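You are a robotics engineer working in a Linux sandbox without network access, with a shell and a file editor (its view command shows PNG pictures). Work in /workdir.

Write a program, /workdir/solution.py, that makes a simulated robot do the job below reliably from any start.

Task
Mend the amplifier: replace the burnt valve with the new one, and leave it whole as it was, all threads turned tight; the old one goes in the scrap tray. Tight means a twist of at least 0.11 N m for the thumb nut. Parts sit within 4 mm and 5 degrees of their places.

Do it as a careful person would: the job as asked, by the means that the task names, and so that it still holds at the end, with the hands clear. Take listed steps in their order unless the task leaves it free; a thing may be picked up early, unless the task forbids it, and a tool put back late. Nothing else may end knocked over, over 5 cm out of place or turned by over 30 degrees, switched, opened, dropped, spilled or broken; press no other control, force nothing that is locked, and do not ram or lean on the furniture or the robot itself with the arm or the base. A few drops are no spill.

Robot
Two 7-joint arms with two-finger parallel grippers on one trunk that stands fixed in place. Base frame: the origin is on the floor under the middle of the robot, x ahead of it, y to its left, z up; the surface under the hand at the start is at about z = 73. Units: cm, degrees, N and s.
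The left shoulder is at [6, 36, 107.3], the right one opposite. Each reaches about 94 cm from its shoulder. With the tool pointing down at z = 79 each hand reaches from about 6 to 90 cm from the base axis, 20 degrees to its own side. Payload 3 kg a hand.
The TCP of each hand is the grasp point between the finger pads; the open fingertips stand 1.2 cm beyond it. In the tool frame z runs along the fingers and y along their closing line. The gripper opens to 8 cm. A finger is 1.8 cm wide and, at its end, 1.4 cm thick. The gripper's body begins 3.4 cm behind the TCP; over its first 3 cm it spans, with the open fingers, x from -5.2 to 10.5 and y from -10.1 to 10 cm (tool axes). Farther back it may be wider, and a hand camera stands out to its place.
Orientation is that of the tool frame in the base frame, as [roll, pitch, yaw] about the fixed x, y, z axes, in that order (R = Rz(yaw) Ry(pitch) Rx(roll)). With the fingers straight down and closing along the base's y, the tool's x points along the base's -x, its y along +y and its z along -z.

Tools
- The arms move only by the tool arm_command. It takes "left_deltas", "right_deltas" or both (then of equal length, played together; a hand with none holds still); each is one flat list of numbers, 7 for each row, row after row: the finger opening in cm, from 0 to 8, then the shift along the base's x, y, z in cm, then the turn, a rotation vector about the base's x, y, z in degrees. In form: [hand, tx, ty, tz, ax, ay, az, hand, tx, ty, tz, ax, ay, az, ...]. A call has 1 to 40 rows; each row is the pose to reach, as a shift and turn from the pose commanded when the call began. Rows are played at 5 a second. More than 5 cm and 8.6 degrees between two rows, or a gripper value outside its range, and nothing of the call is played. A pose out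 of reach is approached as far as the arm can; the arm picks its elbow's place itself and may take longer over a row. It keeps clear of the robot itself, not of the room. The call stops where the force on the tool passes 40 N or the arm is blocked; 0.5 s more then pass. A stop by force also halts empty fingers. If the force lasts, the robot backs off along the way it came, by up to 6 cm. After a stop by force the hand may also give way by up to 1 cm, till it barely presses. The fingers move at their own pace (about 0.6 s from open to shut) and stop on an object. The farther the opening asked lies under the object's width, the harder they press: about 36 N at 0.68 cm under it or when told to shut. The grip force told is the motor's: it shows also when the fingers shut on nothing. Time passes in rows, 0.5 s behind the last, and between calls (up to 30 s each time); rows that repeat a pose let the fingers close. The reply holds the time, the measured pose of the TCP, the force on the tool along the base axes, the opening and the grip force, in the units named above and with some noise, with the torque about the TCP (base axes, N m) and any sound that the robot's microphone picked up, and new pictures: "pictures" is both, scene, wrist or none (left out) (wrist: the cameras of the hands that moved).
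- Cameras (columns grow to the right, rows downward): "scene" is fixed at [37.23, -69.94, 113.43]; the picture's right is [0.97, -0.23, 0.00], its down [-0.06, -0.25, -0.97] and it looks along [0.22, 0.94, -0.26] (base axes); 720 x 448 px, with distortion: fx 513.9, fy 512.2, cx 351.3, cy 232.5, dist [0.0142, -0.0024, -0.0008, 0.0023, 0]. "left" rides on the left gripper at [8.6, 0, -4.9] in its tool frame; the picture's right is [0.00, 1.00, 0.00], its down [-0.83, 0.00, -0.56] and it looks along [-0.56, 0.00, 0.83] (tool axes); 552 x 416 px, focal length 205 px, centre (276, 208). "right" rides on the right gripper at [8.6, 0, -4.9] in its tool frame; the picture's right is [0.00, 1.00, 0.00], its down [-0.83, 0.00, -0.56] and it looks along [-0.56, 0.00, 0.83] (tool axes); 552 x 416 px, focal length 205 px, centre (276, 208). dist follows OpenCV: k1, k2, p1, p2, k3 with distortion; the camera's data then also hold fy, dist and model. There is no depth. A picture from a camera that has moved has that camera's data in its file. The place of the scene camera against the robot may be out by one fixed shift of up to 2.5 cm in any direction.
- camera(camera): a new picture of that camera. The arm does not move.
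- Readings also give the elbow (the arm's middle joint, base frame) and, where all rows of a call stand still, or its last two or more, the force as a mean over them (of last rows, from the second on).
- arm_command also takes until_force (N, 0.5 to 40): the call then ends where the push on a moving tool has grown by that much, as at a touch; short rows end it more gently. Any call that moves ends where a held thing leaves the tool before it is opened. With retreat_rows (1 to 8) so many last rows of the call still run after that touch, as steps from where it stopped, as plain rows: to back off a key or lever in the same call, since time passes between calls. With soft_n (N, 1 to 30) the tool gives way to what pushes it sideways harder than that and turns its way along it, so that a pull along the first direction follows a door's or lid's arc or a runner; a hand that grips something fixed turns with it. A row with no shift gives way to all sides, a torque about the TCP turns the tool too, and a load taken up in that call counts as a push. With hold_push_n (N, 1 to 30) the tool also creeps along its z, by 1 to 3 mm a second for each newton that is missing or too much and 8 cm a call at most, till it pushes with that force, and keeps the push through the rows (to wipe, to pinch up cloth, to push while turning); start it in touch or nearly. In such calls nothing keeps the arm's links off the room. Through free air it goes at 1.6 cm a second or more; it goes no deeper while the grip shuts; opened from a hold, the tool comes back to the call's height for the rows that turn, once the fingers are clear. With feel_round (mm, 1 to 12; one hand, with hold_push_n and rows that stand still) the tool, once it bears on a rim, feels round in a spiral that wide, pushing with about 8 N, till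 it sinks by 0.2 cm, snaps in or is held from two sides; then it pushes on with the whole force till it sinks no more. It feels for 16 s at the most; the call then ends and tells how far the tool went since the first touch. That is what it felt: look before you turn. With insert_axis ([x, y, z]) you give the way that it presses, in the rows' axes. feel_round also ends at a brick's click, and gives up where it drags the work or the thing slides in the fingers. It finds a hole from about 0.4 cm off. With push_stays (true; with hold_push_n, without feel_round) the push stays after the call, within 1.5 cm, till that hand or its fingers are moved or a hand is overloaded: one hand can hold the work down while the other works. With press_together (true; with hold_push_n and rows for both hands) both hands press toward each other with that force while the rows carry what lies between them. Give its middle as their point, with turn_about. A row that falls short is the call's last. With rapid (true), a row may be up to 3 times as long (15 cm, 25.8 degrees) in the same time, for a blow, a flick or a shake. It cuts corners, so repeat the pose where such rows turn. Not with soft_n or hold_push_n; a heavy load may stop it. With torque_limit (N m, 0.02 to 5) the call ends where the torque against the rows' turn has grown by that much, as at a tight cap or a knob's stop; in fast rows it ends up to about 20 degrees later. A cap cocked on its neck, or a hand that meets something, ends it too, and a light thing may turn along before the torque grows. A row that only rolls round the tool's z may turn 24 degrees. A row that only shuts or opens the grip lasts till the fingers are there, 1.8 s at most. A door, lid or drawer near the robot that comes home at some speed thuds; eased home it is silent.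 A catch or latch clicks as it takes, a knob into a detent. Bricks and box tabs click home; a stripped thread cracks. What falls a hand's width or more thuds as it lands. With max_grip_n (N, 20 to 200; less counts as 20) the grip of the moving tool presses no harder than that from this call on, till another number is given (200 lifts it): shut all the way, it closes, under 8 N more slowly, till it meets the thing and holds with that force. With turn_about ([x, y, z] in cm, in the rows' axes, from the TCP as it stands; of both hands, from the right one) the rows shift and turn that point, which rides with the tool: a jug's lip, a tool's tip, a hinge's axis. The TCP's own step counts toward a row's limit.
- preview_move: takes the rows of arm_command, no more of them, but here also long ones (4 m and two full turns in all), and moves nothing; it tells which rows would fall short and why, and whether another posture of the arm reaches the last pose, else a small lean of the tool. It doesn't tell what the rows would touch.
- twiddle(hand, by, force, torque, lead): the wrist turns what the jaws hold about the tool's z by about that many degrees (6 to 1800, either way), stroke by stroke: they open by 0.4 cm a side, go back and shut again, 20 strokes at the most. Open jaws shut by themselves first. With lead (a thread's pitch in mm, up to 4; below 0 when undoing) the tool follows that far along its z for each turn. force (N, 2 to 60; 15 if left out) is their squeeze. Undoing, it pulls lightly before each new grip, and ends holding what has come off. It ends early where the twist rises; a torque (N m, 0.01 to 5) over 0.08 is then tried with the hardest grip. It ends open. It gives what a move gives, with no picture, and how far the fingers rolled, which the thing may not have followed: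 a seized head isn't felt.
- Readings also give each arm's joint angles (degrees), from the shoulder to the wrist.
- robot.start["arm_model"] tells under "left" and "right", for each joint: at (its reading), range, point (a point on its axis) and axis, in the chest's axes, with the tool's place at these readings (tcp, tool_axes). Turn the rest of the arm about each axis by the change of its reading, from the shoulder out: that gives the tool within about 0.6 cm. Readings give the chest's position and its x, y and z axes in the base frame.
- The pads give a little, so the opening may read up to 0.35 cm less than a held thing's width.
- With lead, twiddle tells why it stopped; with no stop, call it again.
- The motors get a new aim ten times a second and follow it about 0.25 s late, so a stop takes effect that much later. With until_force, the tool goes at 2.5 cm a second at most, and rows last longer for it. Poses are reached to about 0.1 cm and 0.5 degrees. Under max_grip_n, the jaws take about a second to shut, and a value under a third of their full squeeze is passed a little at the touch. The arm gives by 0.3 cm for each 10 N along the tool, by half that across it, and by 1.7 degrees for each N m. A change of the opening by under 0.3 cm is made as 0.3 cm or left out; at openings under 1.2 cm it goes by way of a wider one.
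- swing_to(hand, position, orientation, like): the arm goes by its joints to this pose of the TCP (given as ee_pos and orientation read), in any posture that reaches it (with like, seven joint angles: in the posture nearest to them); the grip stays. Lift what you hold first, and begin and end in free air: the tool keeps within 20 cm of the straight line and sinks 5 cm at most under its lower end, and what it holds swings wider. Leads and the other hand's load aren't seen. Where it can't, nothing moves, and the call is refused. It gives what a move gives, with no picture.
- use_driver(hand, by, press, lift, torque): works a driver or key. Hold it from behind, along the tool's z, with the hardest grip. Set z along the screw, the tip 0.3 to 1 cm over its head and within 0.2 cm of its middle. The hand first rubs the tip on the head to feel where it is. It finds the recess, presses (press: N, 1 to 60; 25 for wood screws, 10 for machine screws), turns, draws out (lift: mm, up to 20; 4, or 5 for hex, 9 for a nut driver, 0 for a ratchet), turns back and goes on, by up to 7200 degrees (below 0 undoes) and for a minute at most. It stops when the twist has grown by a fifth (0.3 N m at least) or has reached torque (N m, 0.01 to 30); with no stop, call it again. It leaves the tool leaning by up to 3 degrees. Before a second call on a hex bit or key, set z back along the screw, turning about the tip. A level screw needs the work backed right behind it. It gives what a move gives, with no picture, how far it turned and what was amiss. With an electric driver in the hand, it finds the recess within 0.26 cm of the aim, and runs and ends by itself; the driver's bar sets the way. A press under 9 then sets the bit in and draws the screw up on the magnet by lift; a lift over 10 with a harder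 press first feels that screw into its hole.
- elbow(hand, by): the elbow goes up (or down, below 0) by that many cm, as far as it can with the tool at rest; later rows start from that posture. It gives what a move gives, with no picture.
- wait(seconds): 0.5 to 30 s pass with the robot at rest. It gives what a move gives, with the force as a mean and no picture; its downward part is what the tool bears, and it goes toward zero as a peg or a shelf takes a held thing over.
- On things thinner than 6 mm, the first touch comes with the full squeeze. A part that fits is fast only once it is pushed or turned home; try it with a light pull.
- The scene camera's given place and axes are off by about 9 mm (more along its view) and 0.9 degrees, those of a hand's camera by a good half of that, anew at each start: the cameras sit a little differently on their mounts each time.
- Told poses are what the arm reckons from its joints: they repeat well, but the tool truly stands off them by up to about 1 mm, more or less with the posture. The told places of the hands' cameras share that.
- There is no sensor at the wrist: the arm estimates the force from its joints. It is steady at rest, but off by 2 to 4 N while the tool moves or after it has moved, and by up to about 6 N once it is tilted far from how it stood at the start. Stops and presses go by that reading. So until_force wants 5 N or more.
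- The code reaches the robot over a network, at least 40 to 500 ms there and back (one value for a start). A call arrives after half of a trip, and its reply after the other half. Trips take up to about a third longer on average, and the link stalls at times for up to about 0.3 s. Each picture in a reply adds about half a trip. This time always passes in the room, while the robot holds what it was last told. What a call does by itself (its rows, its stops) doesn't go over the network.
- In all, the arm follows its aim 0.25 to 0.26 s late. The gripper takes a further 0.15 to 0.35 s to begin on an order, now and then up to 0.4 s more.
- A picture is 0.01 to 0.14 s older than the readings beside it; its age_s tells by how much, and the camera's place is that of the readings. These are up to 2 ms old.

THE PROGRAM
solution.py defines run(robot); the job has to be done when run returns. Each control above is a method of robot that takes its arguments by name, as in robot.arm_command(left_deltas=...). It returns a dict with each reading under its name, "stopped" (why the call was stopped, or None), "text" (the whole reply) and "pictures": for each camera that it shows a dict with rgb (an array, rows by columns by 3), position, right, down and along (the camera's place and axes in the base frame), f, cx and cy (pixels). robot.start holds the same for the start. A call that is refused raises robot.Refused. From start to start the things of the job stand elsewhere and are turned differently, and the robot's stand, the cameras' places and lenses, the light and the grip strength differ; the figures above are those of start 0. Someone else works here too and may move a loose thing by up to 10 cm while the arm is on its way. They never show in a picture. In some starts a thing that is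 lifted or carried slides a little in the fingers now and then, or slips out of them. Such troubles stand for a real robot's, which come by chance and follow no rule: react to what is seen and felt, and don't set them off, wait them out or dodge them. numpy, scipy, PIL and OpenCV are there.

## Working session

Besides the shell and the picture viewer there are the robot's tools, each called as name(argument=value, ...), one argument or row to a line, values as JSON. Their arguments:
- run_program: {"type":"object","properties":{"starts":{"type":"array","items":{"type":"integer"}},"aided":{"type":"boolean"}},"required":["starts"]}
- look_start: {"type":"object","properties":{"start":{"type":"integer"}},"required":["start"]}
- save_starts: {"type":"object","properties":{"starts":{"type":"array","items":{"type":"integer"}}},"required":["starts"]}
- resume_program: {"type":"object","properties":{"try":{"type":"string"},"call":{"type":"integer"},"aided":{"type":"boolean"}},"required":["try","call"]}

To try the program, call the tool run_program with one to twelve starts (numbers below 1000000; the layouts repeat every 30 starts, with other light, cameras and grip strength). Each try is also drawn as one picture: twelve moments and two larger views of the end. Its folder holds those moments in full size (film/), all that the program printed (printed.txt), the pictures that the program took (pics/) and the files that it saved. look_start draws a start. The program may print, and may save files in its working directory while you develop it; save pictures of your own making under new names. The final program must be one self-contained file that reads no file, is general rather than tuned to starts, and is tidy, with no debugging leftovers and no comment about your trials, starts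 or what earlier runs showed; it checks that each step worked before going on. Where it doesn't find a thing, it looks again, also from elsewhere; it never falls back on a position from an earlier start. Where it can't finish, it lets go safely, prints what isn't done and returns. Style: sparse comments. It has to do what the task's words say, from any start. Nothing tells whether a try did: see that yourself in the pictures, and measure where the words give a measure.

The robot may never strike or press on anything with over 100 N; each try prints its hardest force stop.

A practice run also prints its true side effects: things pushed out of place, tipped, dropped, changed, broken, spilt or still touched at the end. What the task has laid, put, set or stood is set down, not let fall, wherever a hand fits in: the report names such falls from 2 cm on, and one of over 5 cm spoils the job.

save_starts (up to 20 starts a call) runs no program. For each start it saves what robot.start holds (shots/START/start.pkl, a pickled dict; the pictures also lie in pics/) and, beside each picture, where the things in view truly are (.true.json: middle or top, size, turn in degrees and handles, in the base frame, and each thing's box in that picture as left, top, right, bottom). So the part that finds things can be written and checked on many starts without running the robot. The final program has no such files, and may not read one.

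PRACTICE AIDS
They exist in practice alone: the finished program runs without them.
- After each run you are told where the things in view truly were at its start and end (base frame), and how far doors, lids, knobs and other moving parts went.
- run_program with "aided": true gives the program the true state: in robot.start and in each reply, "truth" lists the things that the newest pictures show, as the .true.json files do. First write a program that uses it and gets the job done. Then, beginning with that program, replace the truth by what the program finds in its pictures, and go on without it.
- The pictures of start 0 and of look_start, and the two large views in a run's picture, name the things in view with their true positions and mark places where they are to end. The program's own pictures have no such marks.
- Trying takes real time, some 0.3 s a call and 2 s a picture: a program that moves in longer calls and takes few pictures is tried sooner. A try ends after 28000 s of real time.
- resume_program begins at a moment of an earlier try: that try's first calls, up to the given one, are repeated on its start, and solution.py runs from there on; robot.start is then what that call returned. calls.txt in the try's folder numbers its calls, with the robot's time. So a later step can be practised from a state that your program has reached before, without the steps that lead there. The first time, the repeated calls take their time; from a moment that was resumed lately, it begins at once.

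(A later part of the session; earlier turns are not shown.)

run_program(
  starts=[1032,1033,1034,1035,1036,1037,1038,1039,1040,1041,1042,1045],
)

```text
start 1032: the program ran to its end; ended at 1400 s after 582 calls; force stops 1, the hardest at 40 N; side effects: none; picture: runs/066_start1032/film.png
truly, at the start (base frame, cm): valve cage middle [58.6, 9.0, 85.5], turned -90.0 degrees; valve middle [58.6, 10.2, 83.3], turned -90.0 degrees; valve middle [42.4, 9.7, 74.5], turned -147.0 degrees; thumb nut middle [55.8, 17.8, 89.5], turned -90.0 degrees; thumb nut middle [61.4, 17.8, 89.5], turned -90.0 degrees; thumb nut middle [55.8, 0.2, 89.5], turned -90.0 degrees; thumb nut middle [61.4, 0.2, 89.5], turned -90.0 degrees; burnt valve middle [58.6, 4.4, 83.3], turned -90.0 degrees; scrap top [68.3, -14.0, 73.4], turned -90.0 degrees; valve amp middle [61.2, 9.0, 81.4], turned -90.0 degrees; valve holder middle [55.3, -12.5, 73.9], turned -90.0 degrees
truly, at the end (base frame, cm): valve cage middle [58.7, 9.0, 85.5], turned -90.0 degrees; valve middle [58.6, 10.2, 83.3], turned -90.0 degrees; valve middle [58.6, 4.4, 83.3], turned -173.0 degrees; thumb nut middle [55.8, 17.8, 89.5], turned -109.0 degrees; thumb nut middle [61.4, 17.8, 89.5], turned -104.0 degrees; thumb nut middle [55.8, 0.2, 89.5], turned -100.0 degrees; thumb nut middle [61.4, 0.2, 89.5], turned -98.0 degrees; burnt valve middle [68.5, -13.8, 74.9], turned 0.0 degrees; scrap top [68.3, -14.0, 73.4], turned -90.0 degrees; saddle box middle [52.1, 55.0, 73.8], turned -94.0 degrees; open-coil pickup middle [56.8, -34.5, 74.2], turned -87.0 degrees; jack box middle [59.7, 54.8, 73.9], turned -87.0 degrees; pick tin middle [52.3, 64.5, 73.8], turned -85.0 degrees; covered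 pickup middle [56.8, -27.3, 74.2], turned -94.0 degrees; guitar body middle [65.7, -63.0, 77.0], turned -90.0 degrees; pin box middle [59.9, 64.2, 73.8], turned -96.0 degrees
truly, parts that move: brown parts box right side turns from 90 (shut) to 0 (open) degrees: 0 at the start, 0 to 0 on the way, 0 at the end; brown parts box right back ear turns from 90 (shut) to 0 (open) degrees: 0 at the start, 0 to 0 on the way, 0 at the end; brown parts box right front ear turns from 90 (shut) to 0 (open) degrees: -0 at the start, -0 to -0 on the way, -0 at the end
The amplifier is mended.

start 1033: the program ran to its end; ended at 1527 s after 632 calls; force stops 0; side effects: none; picture: runs/066_start1033/film.png
truly, at the start (base frame, cm): valve cage middle [58.6, 9.0, 85.5], turned -90.0 degrees; valve middle [58.6, 10.2, 83.3], turned -90.0 degrees; valve middle [44.3, 12.5, 74.5], turned -150.0 degrees; thumb nut middle [55.8, 17.8, 89.5], turned -90.0 degrees; thumb nut middle [61.4, 17.8, 89.5], turned -90.0 degrees; thumb nut middle [55.8, 0.2, 89.5], turned -90.0 degrees; thumb nut middle [61.4, 0.2, 89.5], turned -90.0 degrees; burnt valve middle [58.6, 4.4, 83.3], turned -90.0 degrees; scrap top [68.3, -14.0, 73.4], turned -90.0 degrees; valve amp middle [61.1, 9.0, 81.4], turned -90.0 degrees; scrap tray middle [68.3, -14.0, 74.6], turned -90.0 degrees; covered pickup middle [56.8, -27.3, 74.2], turned -94.0 degrees; tailpiece middle [71.3, -28.0, 73.7], turned -93.0 degrees; valve holder middle [55.3, -12.5, 73.9], turned -90.0 degrees
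truly, at the end (base frame, cm): valve cage middle [58.6, 9.0, 85.5], turned -90.0 degrees; valve middle [58.6, 10.2, 83.3], turned -90.0 degrees; valve middle [58.5, 4.4, 83.3], turned -134.0 degrees; thumb nut middle [55.8, 17.8, 89.5], turned -104.0 degrees; thumb nut middle [61.4, 17.8, 89.5], turned -106.0 degrees; thumb nut middle [55.7, 0.2, 89.5], turned -116.0 degrees; thumb nut middle [61.3, 0.2, 89.5], turned -107.0 degrees; burnt valve middle [68.4, -13.8, 74.9], turned 2.0 degrees; scrap top [68.4, -14.0, 73.4], turned -90.0 degrees; saddle box middle [52.1, 55.0, 73.8], turned -94.0 degrees; open-coil pickup middle [56.8, -34.5, 74.2], turned -87.0 degrees; jack box middle [59.7, 54.8, 73.9], turned -87.0 degrees; pick tin middle [52.3, 64.5, 73.8], turned -85.0 degrees; covered pickup middle [56.8, -27.3, 74.2], turned -94.0 degrees; guitar body middle [65.7, -63.0, 77.0], turned -90.0 degrees; pin box middle [59.9, 64.2, 73.8], turned -96.0 degrees
truly, parts that move: brown parts box right side turns from 90 (shut) to 0 (open) degrees: 0 at the start, 0 to 0 on the way, 0 at the end; brown parts box right front ear turns from 90 (shut) to 0 (open) degrees: -0 at the start, -0 to -0 on the way, -0 at the end
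Setback: the thumb nut slipped out of the fingers
The amplifier is mended.

start 1034: the program ran to its end; ended at 1394 s after 634 calls; force stops 0; side effects: none; picture: runs/066_start1034/film.png
truly, at the start (base frame, cm): valve cage middle [58.6, 9.0, 85.5], turned -90.0 degrees; valve middle [58.6, 10.2, 83.3], turned -90.0 degrees; valve middle [36.4, -14.4, 74.5], turned 141.0 degrees; thumb nut middle [55.8, 17.8, 89.5], turned -90.0 degrees; thumb nut middle [61.4, 17.8, 89.5], turned -90.0 degrees; thumb nut middle [55.8, 0.2, 89.5], turned -90.0 degrees; thumb nut middle [61.4, 0.2, 89.5], turned -90.0 degrees; burnt valve middle [58.6, 4.4, 83.3], turned -90.0 degrees; scrap top [68.3, -14.0, 73.4], turned -90.0 degrees; covered pickup middle [56.8, -27.3, 74.2], turned -94.0 degrees; open-coil pickup middle [56.8, -34.5, 74.2], turned -87.0 degrees; valve holder middle [55.3, -12.5, 73.9], turned -90.0 degrees; tailpiece middle [71.3, -28.0, 73.7], turned -93.0 degrees; scrap tray middle [68.3, -14.0, 74.6], turned -90.0 degrees; valve amp middle [61.1, 9.0, 81.4], turned -90.0 degrees; guitar bridge middle [70.8, -34.5, 73.6], turned -86.0 degrees
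truly, at the end (base frame, cm): valve cage middle [58.7, 9.0, 85.5], turned -90.0 degrees; valve middle [58.6, 10.2, 83.3], turned -90.0 degrees; valve middle [58.6, 4.4, 83.3], turned -164.0 degrees; thumb nut middle [55.8, 17.8, 89.5], turned -106.0 degrees; thumb nut middle [61.4, 17.8, 89.5], turned -110.0 degrees; thumb nut middle [55.8, 0.2, 89.5], turned -110.0 degrees; thumb nut middle [61.4, 0.2, 89.5], turned -103.0 degrees; burnt valve middle [68.6, -13.9, 74.9], turned 1.0 degrees; scrap top [68.3, -14.0, 73.4], turned -90.0 degrees; saddle box middle [52.1, 55.0, 73.8], turned -94.0 degrees; open-coil pickup middle [56.8, -34.5, 74.2], turned -87.0 degrees; jack box middle [59.7, 54.8, 73.9], turned -87.0 degrees; covered pickup middle [56.8, -27.3, 74.2], turned -94.0 degrees; guitar body middle [65.7, -63.0, 77.0], turned -90.0 degrees; guitar bridge middle [70.8, -34.5, 73.6], turned -86.0 degrees
truly, parts that move: brown parts box right side turns from 90 (shut) to 0 (open) degrees: 0 at the start, 0 to 0 on the way, 0 at the end; brown parts box right back ear turns from 90 (shut) to 0 (open) degrees: 0 at the start, 0 to 0 on the way, 0 at the end; brown parts box right front ear turns from 90 (shut) to 0 (open) degrees: -0 at the start, -0 to -0 on the way, -0 at the end
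Setback: the new valve slipped out of the fingers
The amplifier is mended.

start 1035: the program ran to its end; ended at 1346 s after 579 calls; force stops 0; side effects: none; picture: runs/066_start1035/film.png
truly, at the start (base frame, cm): valve cage middle [58.6, 9.0, 85.5], turned -90.0 degrees; valve middle [58.6, 10.2, 83.3], turned -90.0 degrees; valve middle [45.5, -0.7, 74.6], turned 11.0 degrees; thumb nut middle [55.8, 17.8, 89.5], turned -90.0 degrees; thumb nut middle [61.4, 17.8, 89.5], turned -90.0 degrees; thumb nut middle [55.8, 0.2, 89.5], turned -90.0 degrees; thumb nut middle [61.4, 0.2, 89.5], turned -90.0 degrees; burnt valve middle [58.6, 4.4, 83.3], turned -90.0 degrees; scrap top [68.3, -14.0, 73.4], turned -90.0 degrees; covered pickup middle [56.8, -27.3, 74.2], turned -94.0 degrees; open-coil pickup middle [56.8, -34.5, 74.2], turned -87.0 degrees; tailpiece middle [71.3, -28.0, 73.7], turned -93.0 degrees; guitar bridge middle [70.8, -34.5, 73.6], turned -86.0 degrees; scrap tray middle [68.3, -14.0, 74.6], turned -90.0 degrees; valve holder middle [55.3, -12.5, 73.9], turned -90.0 degrees
truly, at the end (base frame, cm): valve cage middle [58.6, 8.9, 85.5], turned -90.0 degrees; valve middle [58.6, 10.2, 83.3], turned -90.0 degrees; valve middle [58.6, 4.4, 83.3], turned 179.0 degrees; thumb nut middle [55.8, 17.8, 89.5], turned -108.0 degrees; thumb nut middle [61.4, 17.8, 89.5], turned -105.0 degrees; thumb nut middle [55.8, 0.2, 89.5], turned -114.0 degrees; thumb nut middle [61.4, 0.2, 89.6], turned -52.0 degrees; burnt valve middle [68.7, -13.8, 74.9], turned 0.0 degrees; scrap top [68.4, -14.0, 73.4], turned -90.0 degrees; saddle box middle [52.1, 55.0, 73.8], turned -94.0 degrees; open-coil pickup middle [56.8, -34.5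, 74.2], turned -87.0 degrees; jack box middle [59.7, 54.8, 73.9], turned -87.0 degrees; pick tin middle [52.3, 64.5, 73.8], turned -85.0 degrees; covered pickup middle [56.8, -27.3, 74.2], turned -94.0 degrees; guitar body middle [65.7, -63.0, 77.0], turned -90.0 degrees; pin box middle [59.9, 64.2, 73.8], turned -96.0 degrees
truly, parts that move: brown parts box right side turns from 90 (shut) to 0 (open) degrees: 0 at the start, 0 to 0 on the way, 0 at the end; brown parts box right back ear turns from 90 (shut) to 0 (open) degrees: 0 at the start, 0 to 0 on the way, 0 at the end; brown parts box right front ear turns from 90 (shut) to 0 (open) degrees: -0 at the start, -0 to -0 on the way, -0 at the end
Setback: the valve damper is no longer where it was seen
The amplifier is mended.

start 1036: the program ran to its end; ended at 1514 s after 645 calls; force stops 0; side effects: none; picture: runs/066_start1036/film.png
truly, at the start (base frame, cm): valve cage middle [58.6, 14.0, 85.5], turned -90.0 degrees; valve middle [58.6, 15.2, 83.3], turned -90.0 degrees; valve middle [47.3, 5.5, 74.5], turned 130.0 degrees; thumb nut middle [55.8, 22.8, 89.5], turned -90.0 degrees; thumb nut middle [61.4, 22.8, 89.5], turned -90.0 degrees; thumb nut middle [55.8, 5.2, 89.5], turned -90.0 degrees; thumb nut middle [61.4, 5.2, 89.5], turned -90.0 degrees; burnt valve middle [58.6, 9.4, 83.3], turned -90.0 degrees; scrap top [68.3, -9.0, 73.4], turned -90.0 degrees; valve amp middle [61.1, 14.0, 81.4], turned -90.0 degrees; tailpiece middle [71.3, -23.0, 73.7], turned -93.0 degrees; scrap tray middle [68.3, -9.0, 74.6], turned -90.0 degrees; covered pickup middle [56.8, -22.3, 74.2], turned -94.0 degrees
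truly, at the end (base frame, cm): valve cage middle [58.6, 14.0, 85.5], turned -90.0 degrees; valve middle [58.5, 15.2, 83.3], turned -90.0 degrees; valve middle [58.5, 9.4, 83.3], turned 170.0 degrees; thumb nut middle [55.7, 22.8, 89.5], turned -108.0 degrees; thumb nut middle [61.3, 22.8, 89.5], turned -119.0 degrees; thumb nut middle [55.8, 5.2, 89.5], turned -94.0 degrees; thumb nut middle [61.4, 5.2, 89.5], turned -98.0 degrees; burnt valve middle [68.3, -8.9, 75.0], turned -2.0 degrees; scrap top [68.2, -9.0, 73.4], turned -90.0 degrees; open-coil pickup middle [56.8, -29.5, 74.2], turned -87.0 degrees; guitar body middle [65.7, -58.0, 77.0], turned -90.0 degrees; covered pickup middle [56.8, -22.3, 74.2], turned -94.0 degrees
truly, parts that move: brown parts box right side turns from 90 (shut) to 0 (open) degrees: 0 at the start, 0 to 0 on the way, 0 at the end; brown parts box right back ear turns from 90 (shut) to 0 (open) degrees: 0 at the start, 0 to 0 on the way, 0 at the end; brown parts box right front ear turns from 90 (shut) to 0 (open) degrees: -0 at the start, -0 to -0 on the way, -0 at the end; brown parts box right lid wing turns from 90 (shut) to 0 (open) degrees: 0 at the start, 0 to 0 on the way, 0 at the end
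Setback: the thumb nut is no longer where it was seen
Setback: a thumb nut has slid in the fingers
The amplifier is mended.

start 1037: the program ran to its end; ended at 1369 s after 586 calls; force stops 0; side effects: none; picture: runs/066_start1037/film.png
truly, at the start (base frame, cm): valve cage middle [63.6, 14.0, 85.5], turned -90.0 degrees; valve middle [63.6, 15.2, 83.3], turned -90.0 degrees; valve middle [50.4, 18.6, 74.5], turned -149.0 degrees; thumb nut middle [60.8, 22.8, 89.5], turned -90.0 degrees; thumb nut middle [66.4, 22.8, 89.5], turned -90.0 degrees; thumb nut middle [60.8, 5.2, 89.5], turned -90.0 degrees; thumb nut middle [66.4, 5.2, 89.5], turned -90.0 degrees; burnt valve middle [63.6, 9.4, 83.3], turned -90.0 degrees; scrap top [73.3, -9.0, 73.4], turned -90.0 degrees; covered pickup middle [61.8, -22.3, 74.2], turned -94.0 degrees; open-coil pickup middle [61.8, -29.5, 74.2], turned -87.0 degrees; valve holder middle [60.3, -7.5, 73.9], turned -90.0 degrees; scrap tray middle [73.3, -9.0, 74.6], turned -90.0 degrees; tailpiece middle [76.3, -23.0, 73.7], turned -93.0 degrees; guitar bridge middle [75.8, -29.5, 73.6], turned -86.0 degrees
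truly, at the end (base frame, cm): valve cage middle [63.7, 14.0, 85.5], turned -90.0 degrees; valve middle [63.6, 15.2, 83.3], turned -90.0 degrees; valve middle [63.6, 9.4, 83.3], turned 153.0 degrees; thumb nut middle [60.8, 22.8, 89.5], turned -101.0 degrees; thumb nut middle [66.4, 22.8, 89.5], turned -101.0 degrees; thumb nut middle [60.8, 5.2, 89.5], turned -109.0 degrees; thumb nut middle [66.4, 5.2, 89.5], turned -102.0 degrees; burnt valve middle [73.8, -8.7, 74.9], turned -1.0 degrees; scrap top [73.4, -9.0, 73.4], turned -90.0 degrees; saddle box middle [57.1, 60.0, 73.8], turned -94.0 degrees; open-coil pickup middle [61.8, -29.5, 74.2], turned -87.0 degrees; jack box middle [64.7, 59.8, 73.9], turned -87.0 degrees; guitar body middle [70.7, -58.0, 77.0], turned -90.0 degrees; pick tin middle [57.3, 69.5, 73.8], turned -85.0 degrees; covered pickup middle [61.8, -22.3, 74.2], turned -94.0 degrees
truly, parts that move: brown parts box right back ear turns from 90 (shut) to 0 (open) degrees: 0 at the start, 0 to 0 on the way, 0 at the end; brown parts box right side turns from 90 (shut) to 0 (open) degrees: 0 at the start, 0 to 0 on the way, 0 at the end; brown parts box right front ear turns from 90 (shut) to 0 (open) degrees: -0 at the start, -0 to -0 on the way, -0 at the end
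The amplifier is mended.

start 1038: the program ran to its end; ended at 1444 s after 564 calls; force stops 0; side effects: none; picture: runs/066_start1038/film.png
truly, at the start (base frame, cm): valve cage middle [58.6, 14.0, 85.5], turned -90.0 degrees; valve middle [58.6, 15.2, 83.3], turned -90.0 degrees; valve middle [41.0, -10.4, 74.5], turned 137.0 degrees; thumb nut middle [55.8, 22.8, 89.5], turned -90.0 degrees; thumb nut middle [61.4, 22.8, 89.5], turned -90.0 degrees; thumb nut middle [55.8, 5.2, 89.5], turned -90.0 degrees; thumb nut middle [61.4, 5.2, 89.5], turned -90.0 degrees; burnt valve middle [58.6, 9.4, 83.3], turned -90.0 degrees; scrap top [68.3, -9.0, 73.4], turned -90.0 degrees; covered pickup middle [56.8, -22.3, 74.2], turned -94.0 degrees; scrap tray middle [68.3, -9.0, 74.6], turned -90.0 degrees; valve holder middle [55.3, -7.5, 73.9], turned -90.0 degrees; open-coil pickup middle [56.8, -29.5, 74.2], turned -87.0 degrees; tailpiece middle [71.3, -23.0, 73.7], turned -93.0 degrees; guitar bridge middle [70.8, -29.5, 73.6], turned -86.0 degrees
truly, at the end (base frame, cm): valve cage middle [58.6, 14.0, 85.5], turned -90.0 degrees; valve middle [58.6, 9.4, 83.3], turned 171.0 degrees; thumb nut middle [55.7, 22.8, 89.5], turned -100.0 degrees; thumb nut middle [61.3, 22.8, 89.5], turned -114.0 degrees; thumb nut middle [55.8, 5.2, 89.5], turned -111.0 degrees; thumb nut middle [61.4, 5.2, 89.5], turned -116.0 degrees; burnt valve middle [68.7, -8.8, 74.9], turned 0.0 degrees; scrap top [68.4, -9.0, 73.4], turned -90.0 degrees; open-coil pickup middle [56.8, -29.5, 74.2], turned -87.0 degrees; guitar body middle [65.7, -58.0, 77.0], turned -90.0 degrees; covered pickup middle [56.8, -22.3, 74.2], turned -94.0 degrees
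truly, parts that move: brown parts box right side turns from 90 (shut) to 0 (open) degrees: 0 at the start, 0 to 0 on the way, 0 at the end; brown parts box right back ear turns from 90 (shut) to 0 (open) degrees: 0 at the start, 0 to 0 on the way, 0 at the end; brown parts box right lid wing turns from 90 (shut) to 0 (open) degrees: 0 at the start, 0 to 0 on the way, 0 at the end; brown parts box right front ear turns from 90 (shut) to 0 (open) degrees: -0 at the start, -0 to -0 on the way, -0 at the end
The amplifier is mended.

start 1039: the program ran to its end; ended at 1544 s after 693 calls; force stops 0; side effects: none; picture: runs/066_start1039/film.png
truly, at the start (base frame, cm): valve cage middle [58.6, -1.0, 85.5], turned -90.0 degrees; valve middle [58.6, 0.2, 83.3], turned -90.0 degrees; valve middle [66.2, -23.6, 74.5], turned 61.0 degrees; thumb nut middle [55.8, 7.8, 89.5], turned -90.0 degrees; thumb nut middle [61.4, 7.8, 89.5], turned -90.0 degrees; thumb nut middle [55.8, -9.8, 89.5], turned -90.0 degrees; thumb nut middle [61.4, -9.8, 89.5], turned -90.0 degrees; burnt valve middle [58.6, -5.6, 83.3], turned -90.0 degrees; scrap top [46.2, -11.8, 73.4], turned 89.0 degrees; valve amp middle [61.2, -1.0, 81.4], turned -90.0 degrees; valve holder middle [61.1, -27.3, 73.9], turned -109.0 degrees; covered pickup middle [56.8, -37.3, 74.2], turned -94.0 degrees; scrap tray middle [46.2, -11.8, 74.6], turned 89.0 degrees; saddle box middle [52.1, 45.0, 73.8], turned -94.0 degrees
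truly, at the end (base frame, cm): valve cage middle [58.5, -1.1, 85.5], turned -90.0 degrees; valve middle [58.6, 0.2, 83.3], turned -90.0 degrees; valve middle [58.6, -5.6, 83.3], turned 155.0 degrees; thumb nut middle [55.7, 7.8, 89.5], turned -118.0 degrees; thumb nut middle [61.3, 7.8, 89.5], turned 125.0 degrees; thumb nut middle [55.8, -9.8, 89.5], turned -109.0 degrees; thumb nut middle [61.4, -9.8, 89.5], turned -74.0 degrees; burnt valve middle [46.5, -11.8, 75.0], turned -6.0 degrees; scrap top [45.9, -11.9, 73.4], turned 87.0 degrees; saddle box middle [52.1, 45.0, 73.8], turned -94.0 degrees; open-coil pickup middle [56.8, -44.5, 74.2], turned -87.0 degrees; pick tin middle [52.3, 54.5, 73.8], turned -85.0 degrees; covered pickup middle [56.8, -37.3, 74.2], turned -94.0 degrees; jack box middle [59.7, 44.8, 73.9], turned -87.0 degrees; pin box middle [59.9, 54.2, 73.8], turned -96.0 degrees; brown parts box right side middle [44.9, 63.9, 73.1], turned to 0.0 degrees (shut 90.0, open 0.0)
truly, parts that move: brown parts box right side turns from 90 (shut) to 0 (open) degrees: 0 at the start, 0 to 0 on the way, 0 at the end; brown parts box right back ear turns from 90 (shut) to 0 (open) degrees: 0 at the start, 0 to 0 on the way, 0 at the end; brown parts box right front ear turns from 90 (shut) to 0 (open) degrees: -0 at the start, -0 to -0 on the way, -0 at the end
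Setback: the thumb nut slipped out of the fingers
Setback: the thumb nut slipped out of the fingers
Setback: the valve damper slipped out of the fingers
The amplifier is mended.

start 1040: the program ran to its end; ended at 1589 s after 620 calls; force stops 0; side effects: none; picture: runs/066_start1040/film.png
truly, at the start (base frame, cm): valve cage middle [58.6, 9.0, 85.5], turned -90.0 degrees; valve middle [58.6, 10.2, 83.3], turned -90.0 degrees; valve middle [48.0, 1.8, 74.5], turned 129.0 degrees; thumb nut middle [55.8, 17.8, 89.5], turned -90.0 degrees; thumb nut middle [61.4, 17.8, 89.5], turned -90.0 degrees; thumb nut middle [55.8, 0.2, 89.5], turned -90.0 degrees; thumb nut middle [61.4, 0.2, 89.5], turned -90.0 degrees; burnt valve middle [58.6, 4.4, 83.3], turned -90.0 degrees; scrap top [68.3, -14.0, 73.4], turned -90.0 degrees; valve amp middle [61.1, 9.0, 81.4], turned -90.0 degrees; covered pickup middle [56.8, -27.3, 74.2], turned -94.0 degrees; leaflet middle [85.5, 21.6, 86.3], turned -85.0 degrees; open-coil pickup middle [56.8, -34.5, 74.2], turned -87.0 degrees; tailpiece middle [71.3, -28.0, 73.7], turned -93.0 degrees; scrap tray middle [68.3, -14.0, 74.6], turned -90.0 degrees; jack box middle [59.7, 54.8, 73.9], turned -87.0 degrees
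truly, at the end (base frame, cm): valve cage middle [58.7, 9.1, 85.5], turned -90.0 degrees; valve middle [58.6, 10.2, 83.3], turned -90.0 degrees; valve middle [58.6, 4.4, 83.3], turned -153.0 degrees; thumb nut middle [55.8, 17.8, 89.5], turned -92.0 degrees; thumb nut middle [61.4, 17.8, 89.5], turned -104.0 degrees; thumb nut middle [61.4, 0.2, 89.5], turned -111.0 degrees; burnt valve middle [68.6, -13.8, 74.9], turned 3.0 degrees; scrap top [68.4, -14.0, 73.4], turned -90.0 degrees; open-coil pickup middle [56.8, -34.5, 74.2], turned -87.0 degrees; covered pickup middle [56.8, -27.3, 74.2], turned -94.0 degrees; guitar body middle [65.7, -63.0, 77.0], turned -90.0 degrees; guitar bridge middle [70.8, -34.5, 73.6], turned -86.0 degrees
truly, parts that move: brown parts box right side turns from 90 (shut) to 0 (open) degrees: 0 at the start, 0 to 0 on the way, 0 at the end; brown parts box right back ear turns from 90 (shut) to 0 (open) degrees: 0 at the start, 0 to 0 on the way, 0 at the end; brown parts box right lid wing turns from 90 (shut) to 0 (open) degrees: 0 at the start, 0 to 0 on the way, 0 at the end
Setback: a thumb nut has slid in the fingers
The amplifier is mended.

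start 1041: the program ran to its end; ended at 1790 s after 756 calls; force stops 0; side effects: none; picture: runs/066_start1041/film.png
truly, at the start (base frame, cm): valve cage middle [63.6, 9.0, 85.5], turned -90.0 degrees; valve middle [63.6, 10.2, 83.3], turned -90.0 degrees; valve middle [53.8, -20.4, 74.6], turned 176.0 degrees; thumb nut middle [60.8, 17.8, 89.5], turned -90.0 degrees; thumb nut middle [66.4, 17.8, 89.5], turned -90.0 degrees; thumb nut middle [60.8, 0.2, 89.5], turned -90.0 degrees; thumb nut middle [66.4, 0.2, 89.5], turned -90.0 degrees; burnt valve middle [63.6, 4.4, 83.3], turned -90.0 degrees; scrap top [73.3, -14.0, 73.4], turned -90.0 degrees; covered pickup middle [61.8, -27.3, 74.2], turned -94.0 degrees; valve holder middle [60.3, -12.5, 73.9], turned -90.0 degrees; valve amp middle [66.1, 9.0, 81.4], turned -90.0 degrees; scrap tray middle [73.3, -14.0, 74.6], turned -90.0 degrees; open-coil pickup middle [61.8, -34.5, 74.2], turned -87.0 degrees; tailpiece middle [76.3, -28.0, 73.7], turned -93.0 degrees
truly, at the end (base frame, cm): valve cage middle [63.5, 8.9, 85.5], turned -89.0 degrees; valve middle [63.5, 10.2, 83.3], turned -90.0 degrees; valve middle [63.5, 4.4, 83.3], turned -179.0 degrees; thumb nut middle [60.7, 17.8, 89.5], turned -67.0 degrees; thumb nut middle [66.3, 17.8, 89.5], turned -125.0 degrees; thumb nut middle [60.7, 0.2, 89.5], turned -106.0 degrees; thumb nut middle [66.3, 0.2, 89.5], turned -105.0 degrees; burnt valve middle [73.6, -13.8, 74.9], turned 0.0 degrees; scrap top [73.3, -14.0, 73.4], turned -90.0 degrees; saddle box middle [57.1, 55.0, 73.8], turned -94.0 degrees; open-coil pickup middle [61.8, -34.5, 74.2], turned -87.0 degrees; jack box middle [64.7, 54.8, 73.9], turned -87.0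 degrees; pick tin middle [57.3, 64.5, 73.8], turned -85.0 degrees; covered pickup middle [61.8, -27.3, 74.2], turned -94.0 degrees; pin box middle [64.9, 64.2, 73.8], turned -96.0 degrees; guitar body middle [70.7, -63.0, 77.0], turned -90.0 degrees
truly, parts that move: brown parts box right front ear turns from 90 (shut) to 0 (open) degrees: -0 at the start, -0 to -0 on the way, -0 at the end; brown parts box right back ear turns from 90 (shut) to 0 (open) degrees: 0 at the start, 0 to 0 on the way, 0 at the end; brown parts box right lid wing turns from 90 (shut) to 0 (open) degrees: 0 at the start, 0 to 0 on the way, 0 at the end; brown parts box right side turns from 90 (shut) to 0 (open) degrees: 0 at the start, 0 to 0 on the way, 0 at the end
Setback: the valve cage slipped out of the fingers
Setback: the valve cage lay where no hand could grasp it
Setback: the thumb nut slipped out of the fingers
Setback: a thumb nut has slid in the fingers
The amplifier is mended.

start 1042: the program ran to its end; ended at 1365 s after 553 calls; force stops 0; side effects: none; picture: runs/066_start1042/film.png
truly, at the start (base frame, cm): valve cage middle [58.6, 19.0, 85.5], turned -90.0 degrees; valve middle [58.6, 20.2, 83.3], turned -90.0 degrees; valve middle [41.8, 10.4, 74.5], turned 153.0 degrees; thumb nut middle [55.8, 27.8, 89.5], turned -90.0 degrees; thumb nut middle [61.4, 27.8, 89.5], turned -90.0 degrees; thumb nut middle [55.8, 10.2, 89.5], turned -90.0 degrees; thumb nut middle [61.4, 10.2, 89.5], turned -90.0 degrees; burnt valve middle [58.6, 14.4, 83.3], turned -90.0 degrees; scrap top [68.3, -4.0, 73.4], turned -90.0 degrees; valve holder middle [55.3, -2.5, 73.9], turned -90.0 degrees; covered pickup middle [56.8, -17.3, 74.2], turned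 -94.0 degrees; valve amp middle [61.1, 19.0, 81.4], turned -90.0 degrees; scrap tray middle [68.3, -4.0, 74.6], turned -90.0 degrees; open-coil pickup middle [56.8, -24.5, 74.2], turned -87.0 degrees; tailpiece middle [71.3, -18.0, 73.7], turned -93.0 degrees
truly, at the end (base frame, cm): valve cage middle [58.6, 19.0, 85.5], turned -90.0 degrees; thumb nut middle [55.8, 27.8, 89.5], turned -108.0 degrees; thumb nut middle [61.4, 27.8, 89.5], turned -118.0 degrees; thumb nut middle [61.4, 10.2, 89.5], turned -108.0 degrees; burnt valve middle [68.5, -3.8, 74.9], turned 0.0 degrees; scrap top [68.3, -4.0, 73.4], turned -90.0 degrees; guitar body middle [65.7, -53.0, 77.0], turned -90.0 degrees; open-coil pickup middle [56.8, -24.5, 74.2], turned -87.0 degrees; valve amp middle [61.1, 19.0, 81.4], turned -90.0 degrees
truly, parts that move: brown parts box right back ear turns from 90 (shut) to 0 (open) degrees: 0 at the start, 0 to 0 on the way, 0 at the end; brown parts box right lid wing turns from 90 (shut) to 0 (open) degrees: 0 at the start, 0 to 0 on the way, 0 at the end; brown parts box right side turns from 90 (shut) to 0 (open) degrees: 0 at the start, 0 to 0 on the way, 0 at the end; brown parts box right front ear turns from 90 (shut) to 0 (open) degrees: -0 at the start, -0 to -0 on the way, -0 at the end
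The amplifier is mended.

start 1045: the program ran to its end; ended at 1462 s after 630 calls; force stops 0; side effects: none; picture: runs/066_start1045/film.png
truly, at the start (base frame, cm): valve cage middle [58.6, 4.0, 85.5], turned -90.0 degrees; valve middle [58.6, 5.2, 83.3], turned -90.0 degrees; valve middle [60.1, -12.7, 74.5], turned -153.0 degrees; thumb nut middle [55.8, 12.8, 89.5], turned -90.0 degrees; thumb nut middle [61.4, 12.8, 89.5], turned -90.0 degrees; thumb nut middle [55.8, -4.8, 89.5], turned -90.0 degrees; thumb nut middle [61.4, -4.8, 89.5], turned -90.0 degrees; burnt valve middle [58.6, -0.6, 83.3], turned -90.0 degrees; scrap top [68.3, -19.0, 73.4], turned -90.0 degrees; valve amp middle [61.1, 4.0, 81.4], turned -90.0 degrees; saddle box middle [52.1, 50.0, 73.8], turned -94.0 degrees; jack box middle [59.7, 49.8, 73.9], turned -87.0 degrees
truly, at the end (base frame, cm): valve cage middle [58.7, 4.0, 85.5], turned -90.0 degrees; valve middle [58.6, 5.2, 83.3], turned -90.0 degrees; valve middle [58.6, -0.6, 83.3], turned 171.0 degrees; thumb nut middle [55.8, 12.8, 89.5], turned -83.0 degrees; thumb nut middle [61.4, 12.8, 89.5], turned -89.0 degrees; thumb nut middle [55.8, -4.8, 89.5], turned -101.0 degrees; thumb nut middle [61.4, -4.8, 89.5], turned -93.0 degrees; burnt valve middle [67.6, -19.5, 75.0], turned 5.0 degrees; scrap top [68.9, -18.8, 73.4], turned -86.0 degrees; open-coil pickup middle [56.8, -39.5, 74.2], turned -87.0 degrees; covered pickup middle [56.8, -32.3, 74.2], turned -94.0 degrees; brown parts box right side middle [44.9, 68.9, 73.1], turned to 0.0 degrees (shut 90.0, open 0.0); brown parts box right front ear middle [35.4, 68.9, 73.1], turned to -0.0 degrees (shut 90.0, open 0.0); guitar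 body middle [65.7, -68.0, 77.0], turned -90.0 degrees; guitar bridge middle [70.8, -39.5, 73.6], turned -86.0 degrees
truly, parts that move: brown parts box right side turns from 90 (shut) to 0 (open) degrees: 0 at the start, 0 to 0 on the way, 0 at the end; brown parts box right back ear turns from 90 (shut) to 0 (open) degrees: 0 at the start, 0 to 0 on the way, 0 at the end; brown parts box right front ear turns from 90 (shut) to 0 (open) degrees: -0 at the start, -0 to -0 on the way, -0 at the end
Setback: the new valve lay where no hand could grasp it
Setback: the thumb nut slipped out of the fingers
The amplifier is mended.
```

```bash
cd /workdir && cmp solution.py v/solution_066.py && echo same; ls runs/066_start1035 runs/066_start1035/film; ls runs/066_start1035/pics | wc -l; cat runs/066_start1035/printed.txt
```

```text
same
runs/066_start1035:
calls.txt
film
film.png
pics
printed.txt
solution.py

runs/066_start1035/film:
00_0s.png
01_38s.png
02_93s.png
03_132s.png
04_191s.png
05_314s.png
06_441s.png
07_672s.png
08_794s.png
09_932s.png
10_1152s.png
11_1346s.png
178
Setback: the valve damper is no longer where it was seen
The amplifier is mended.
```

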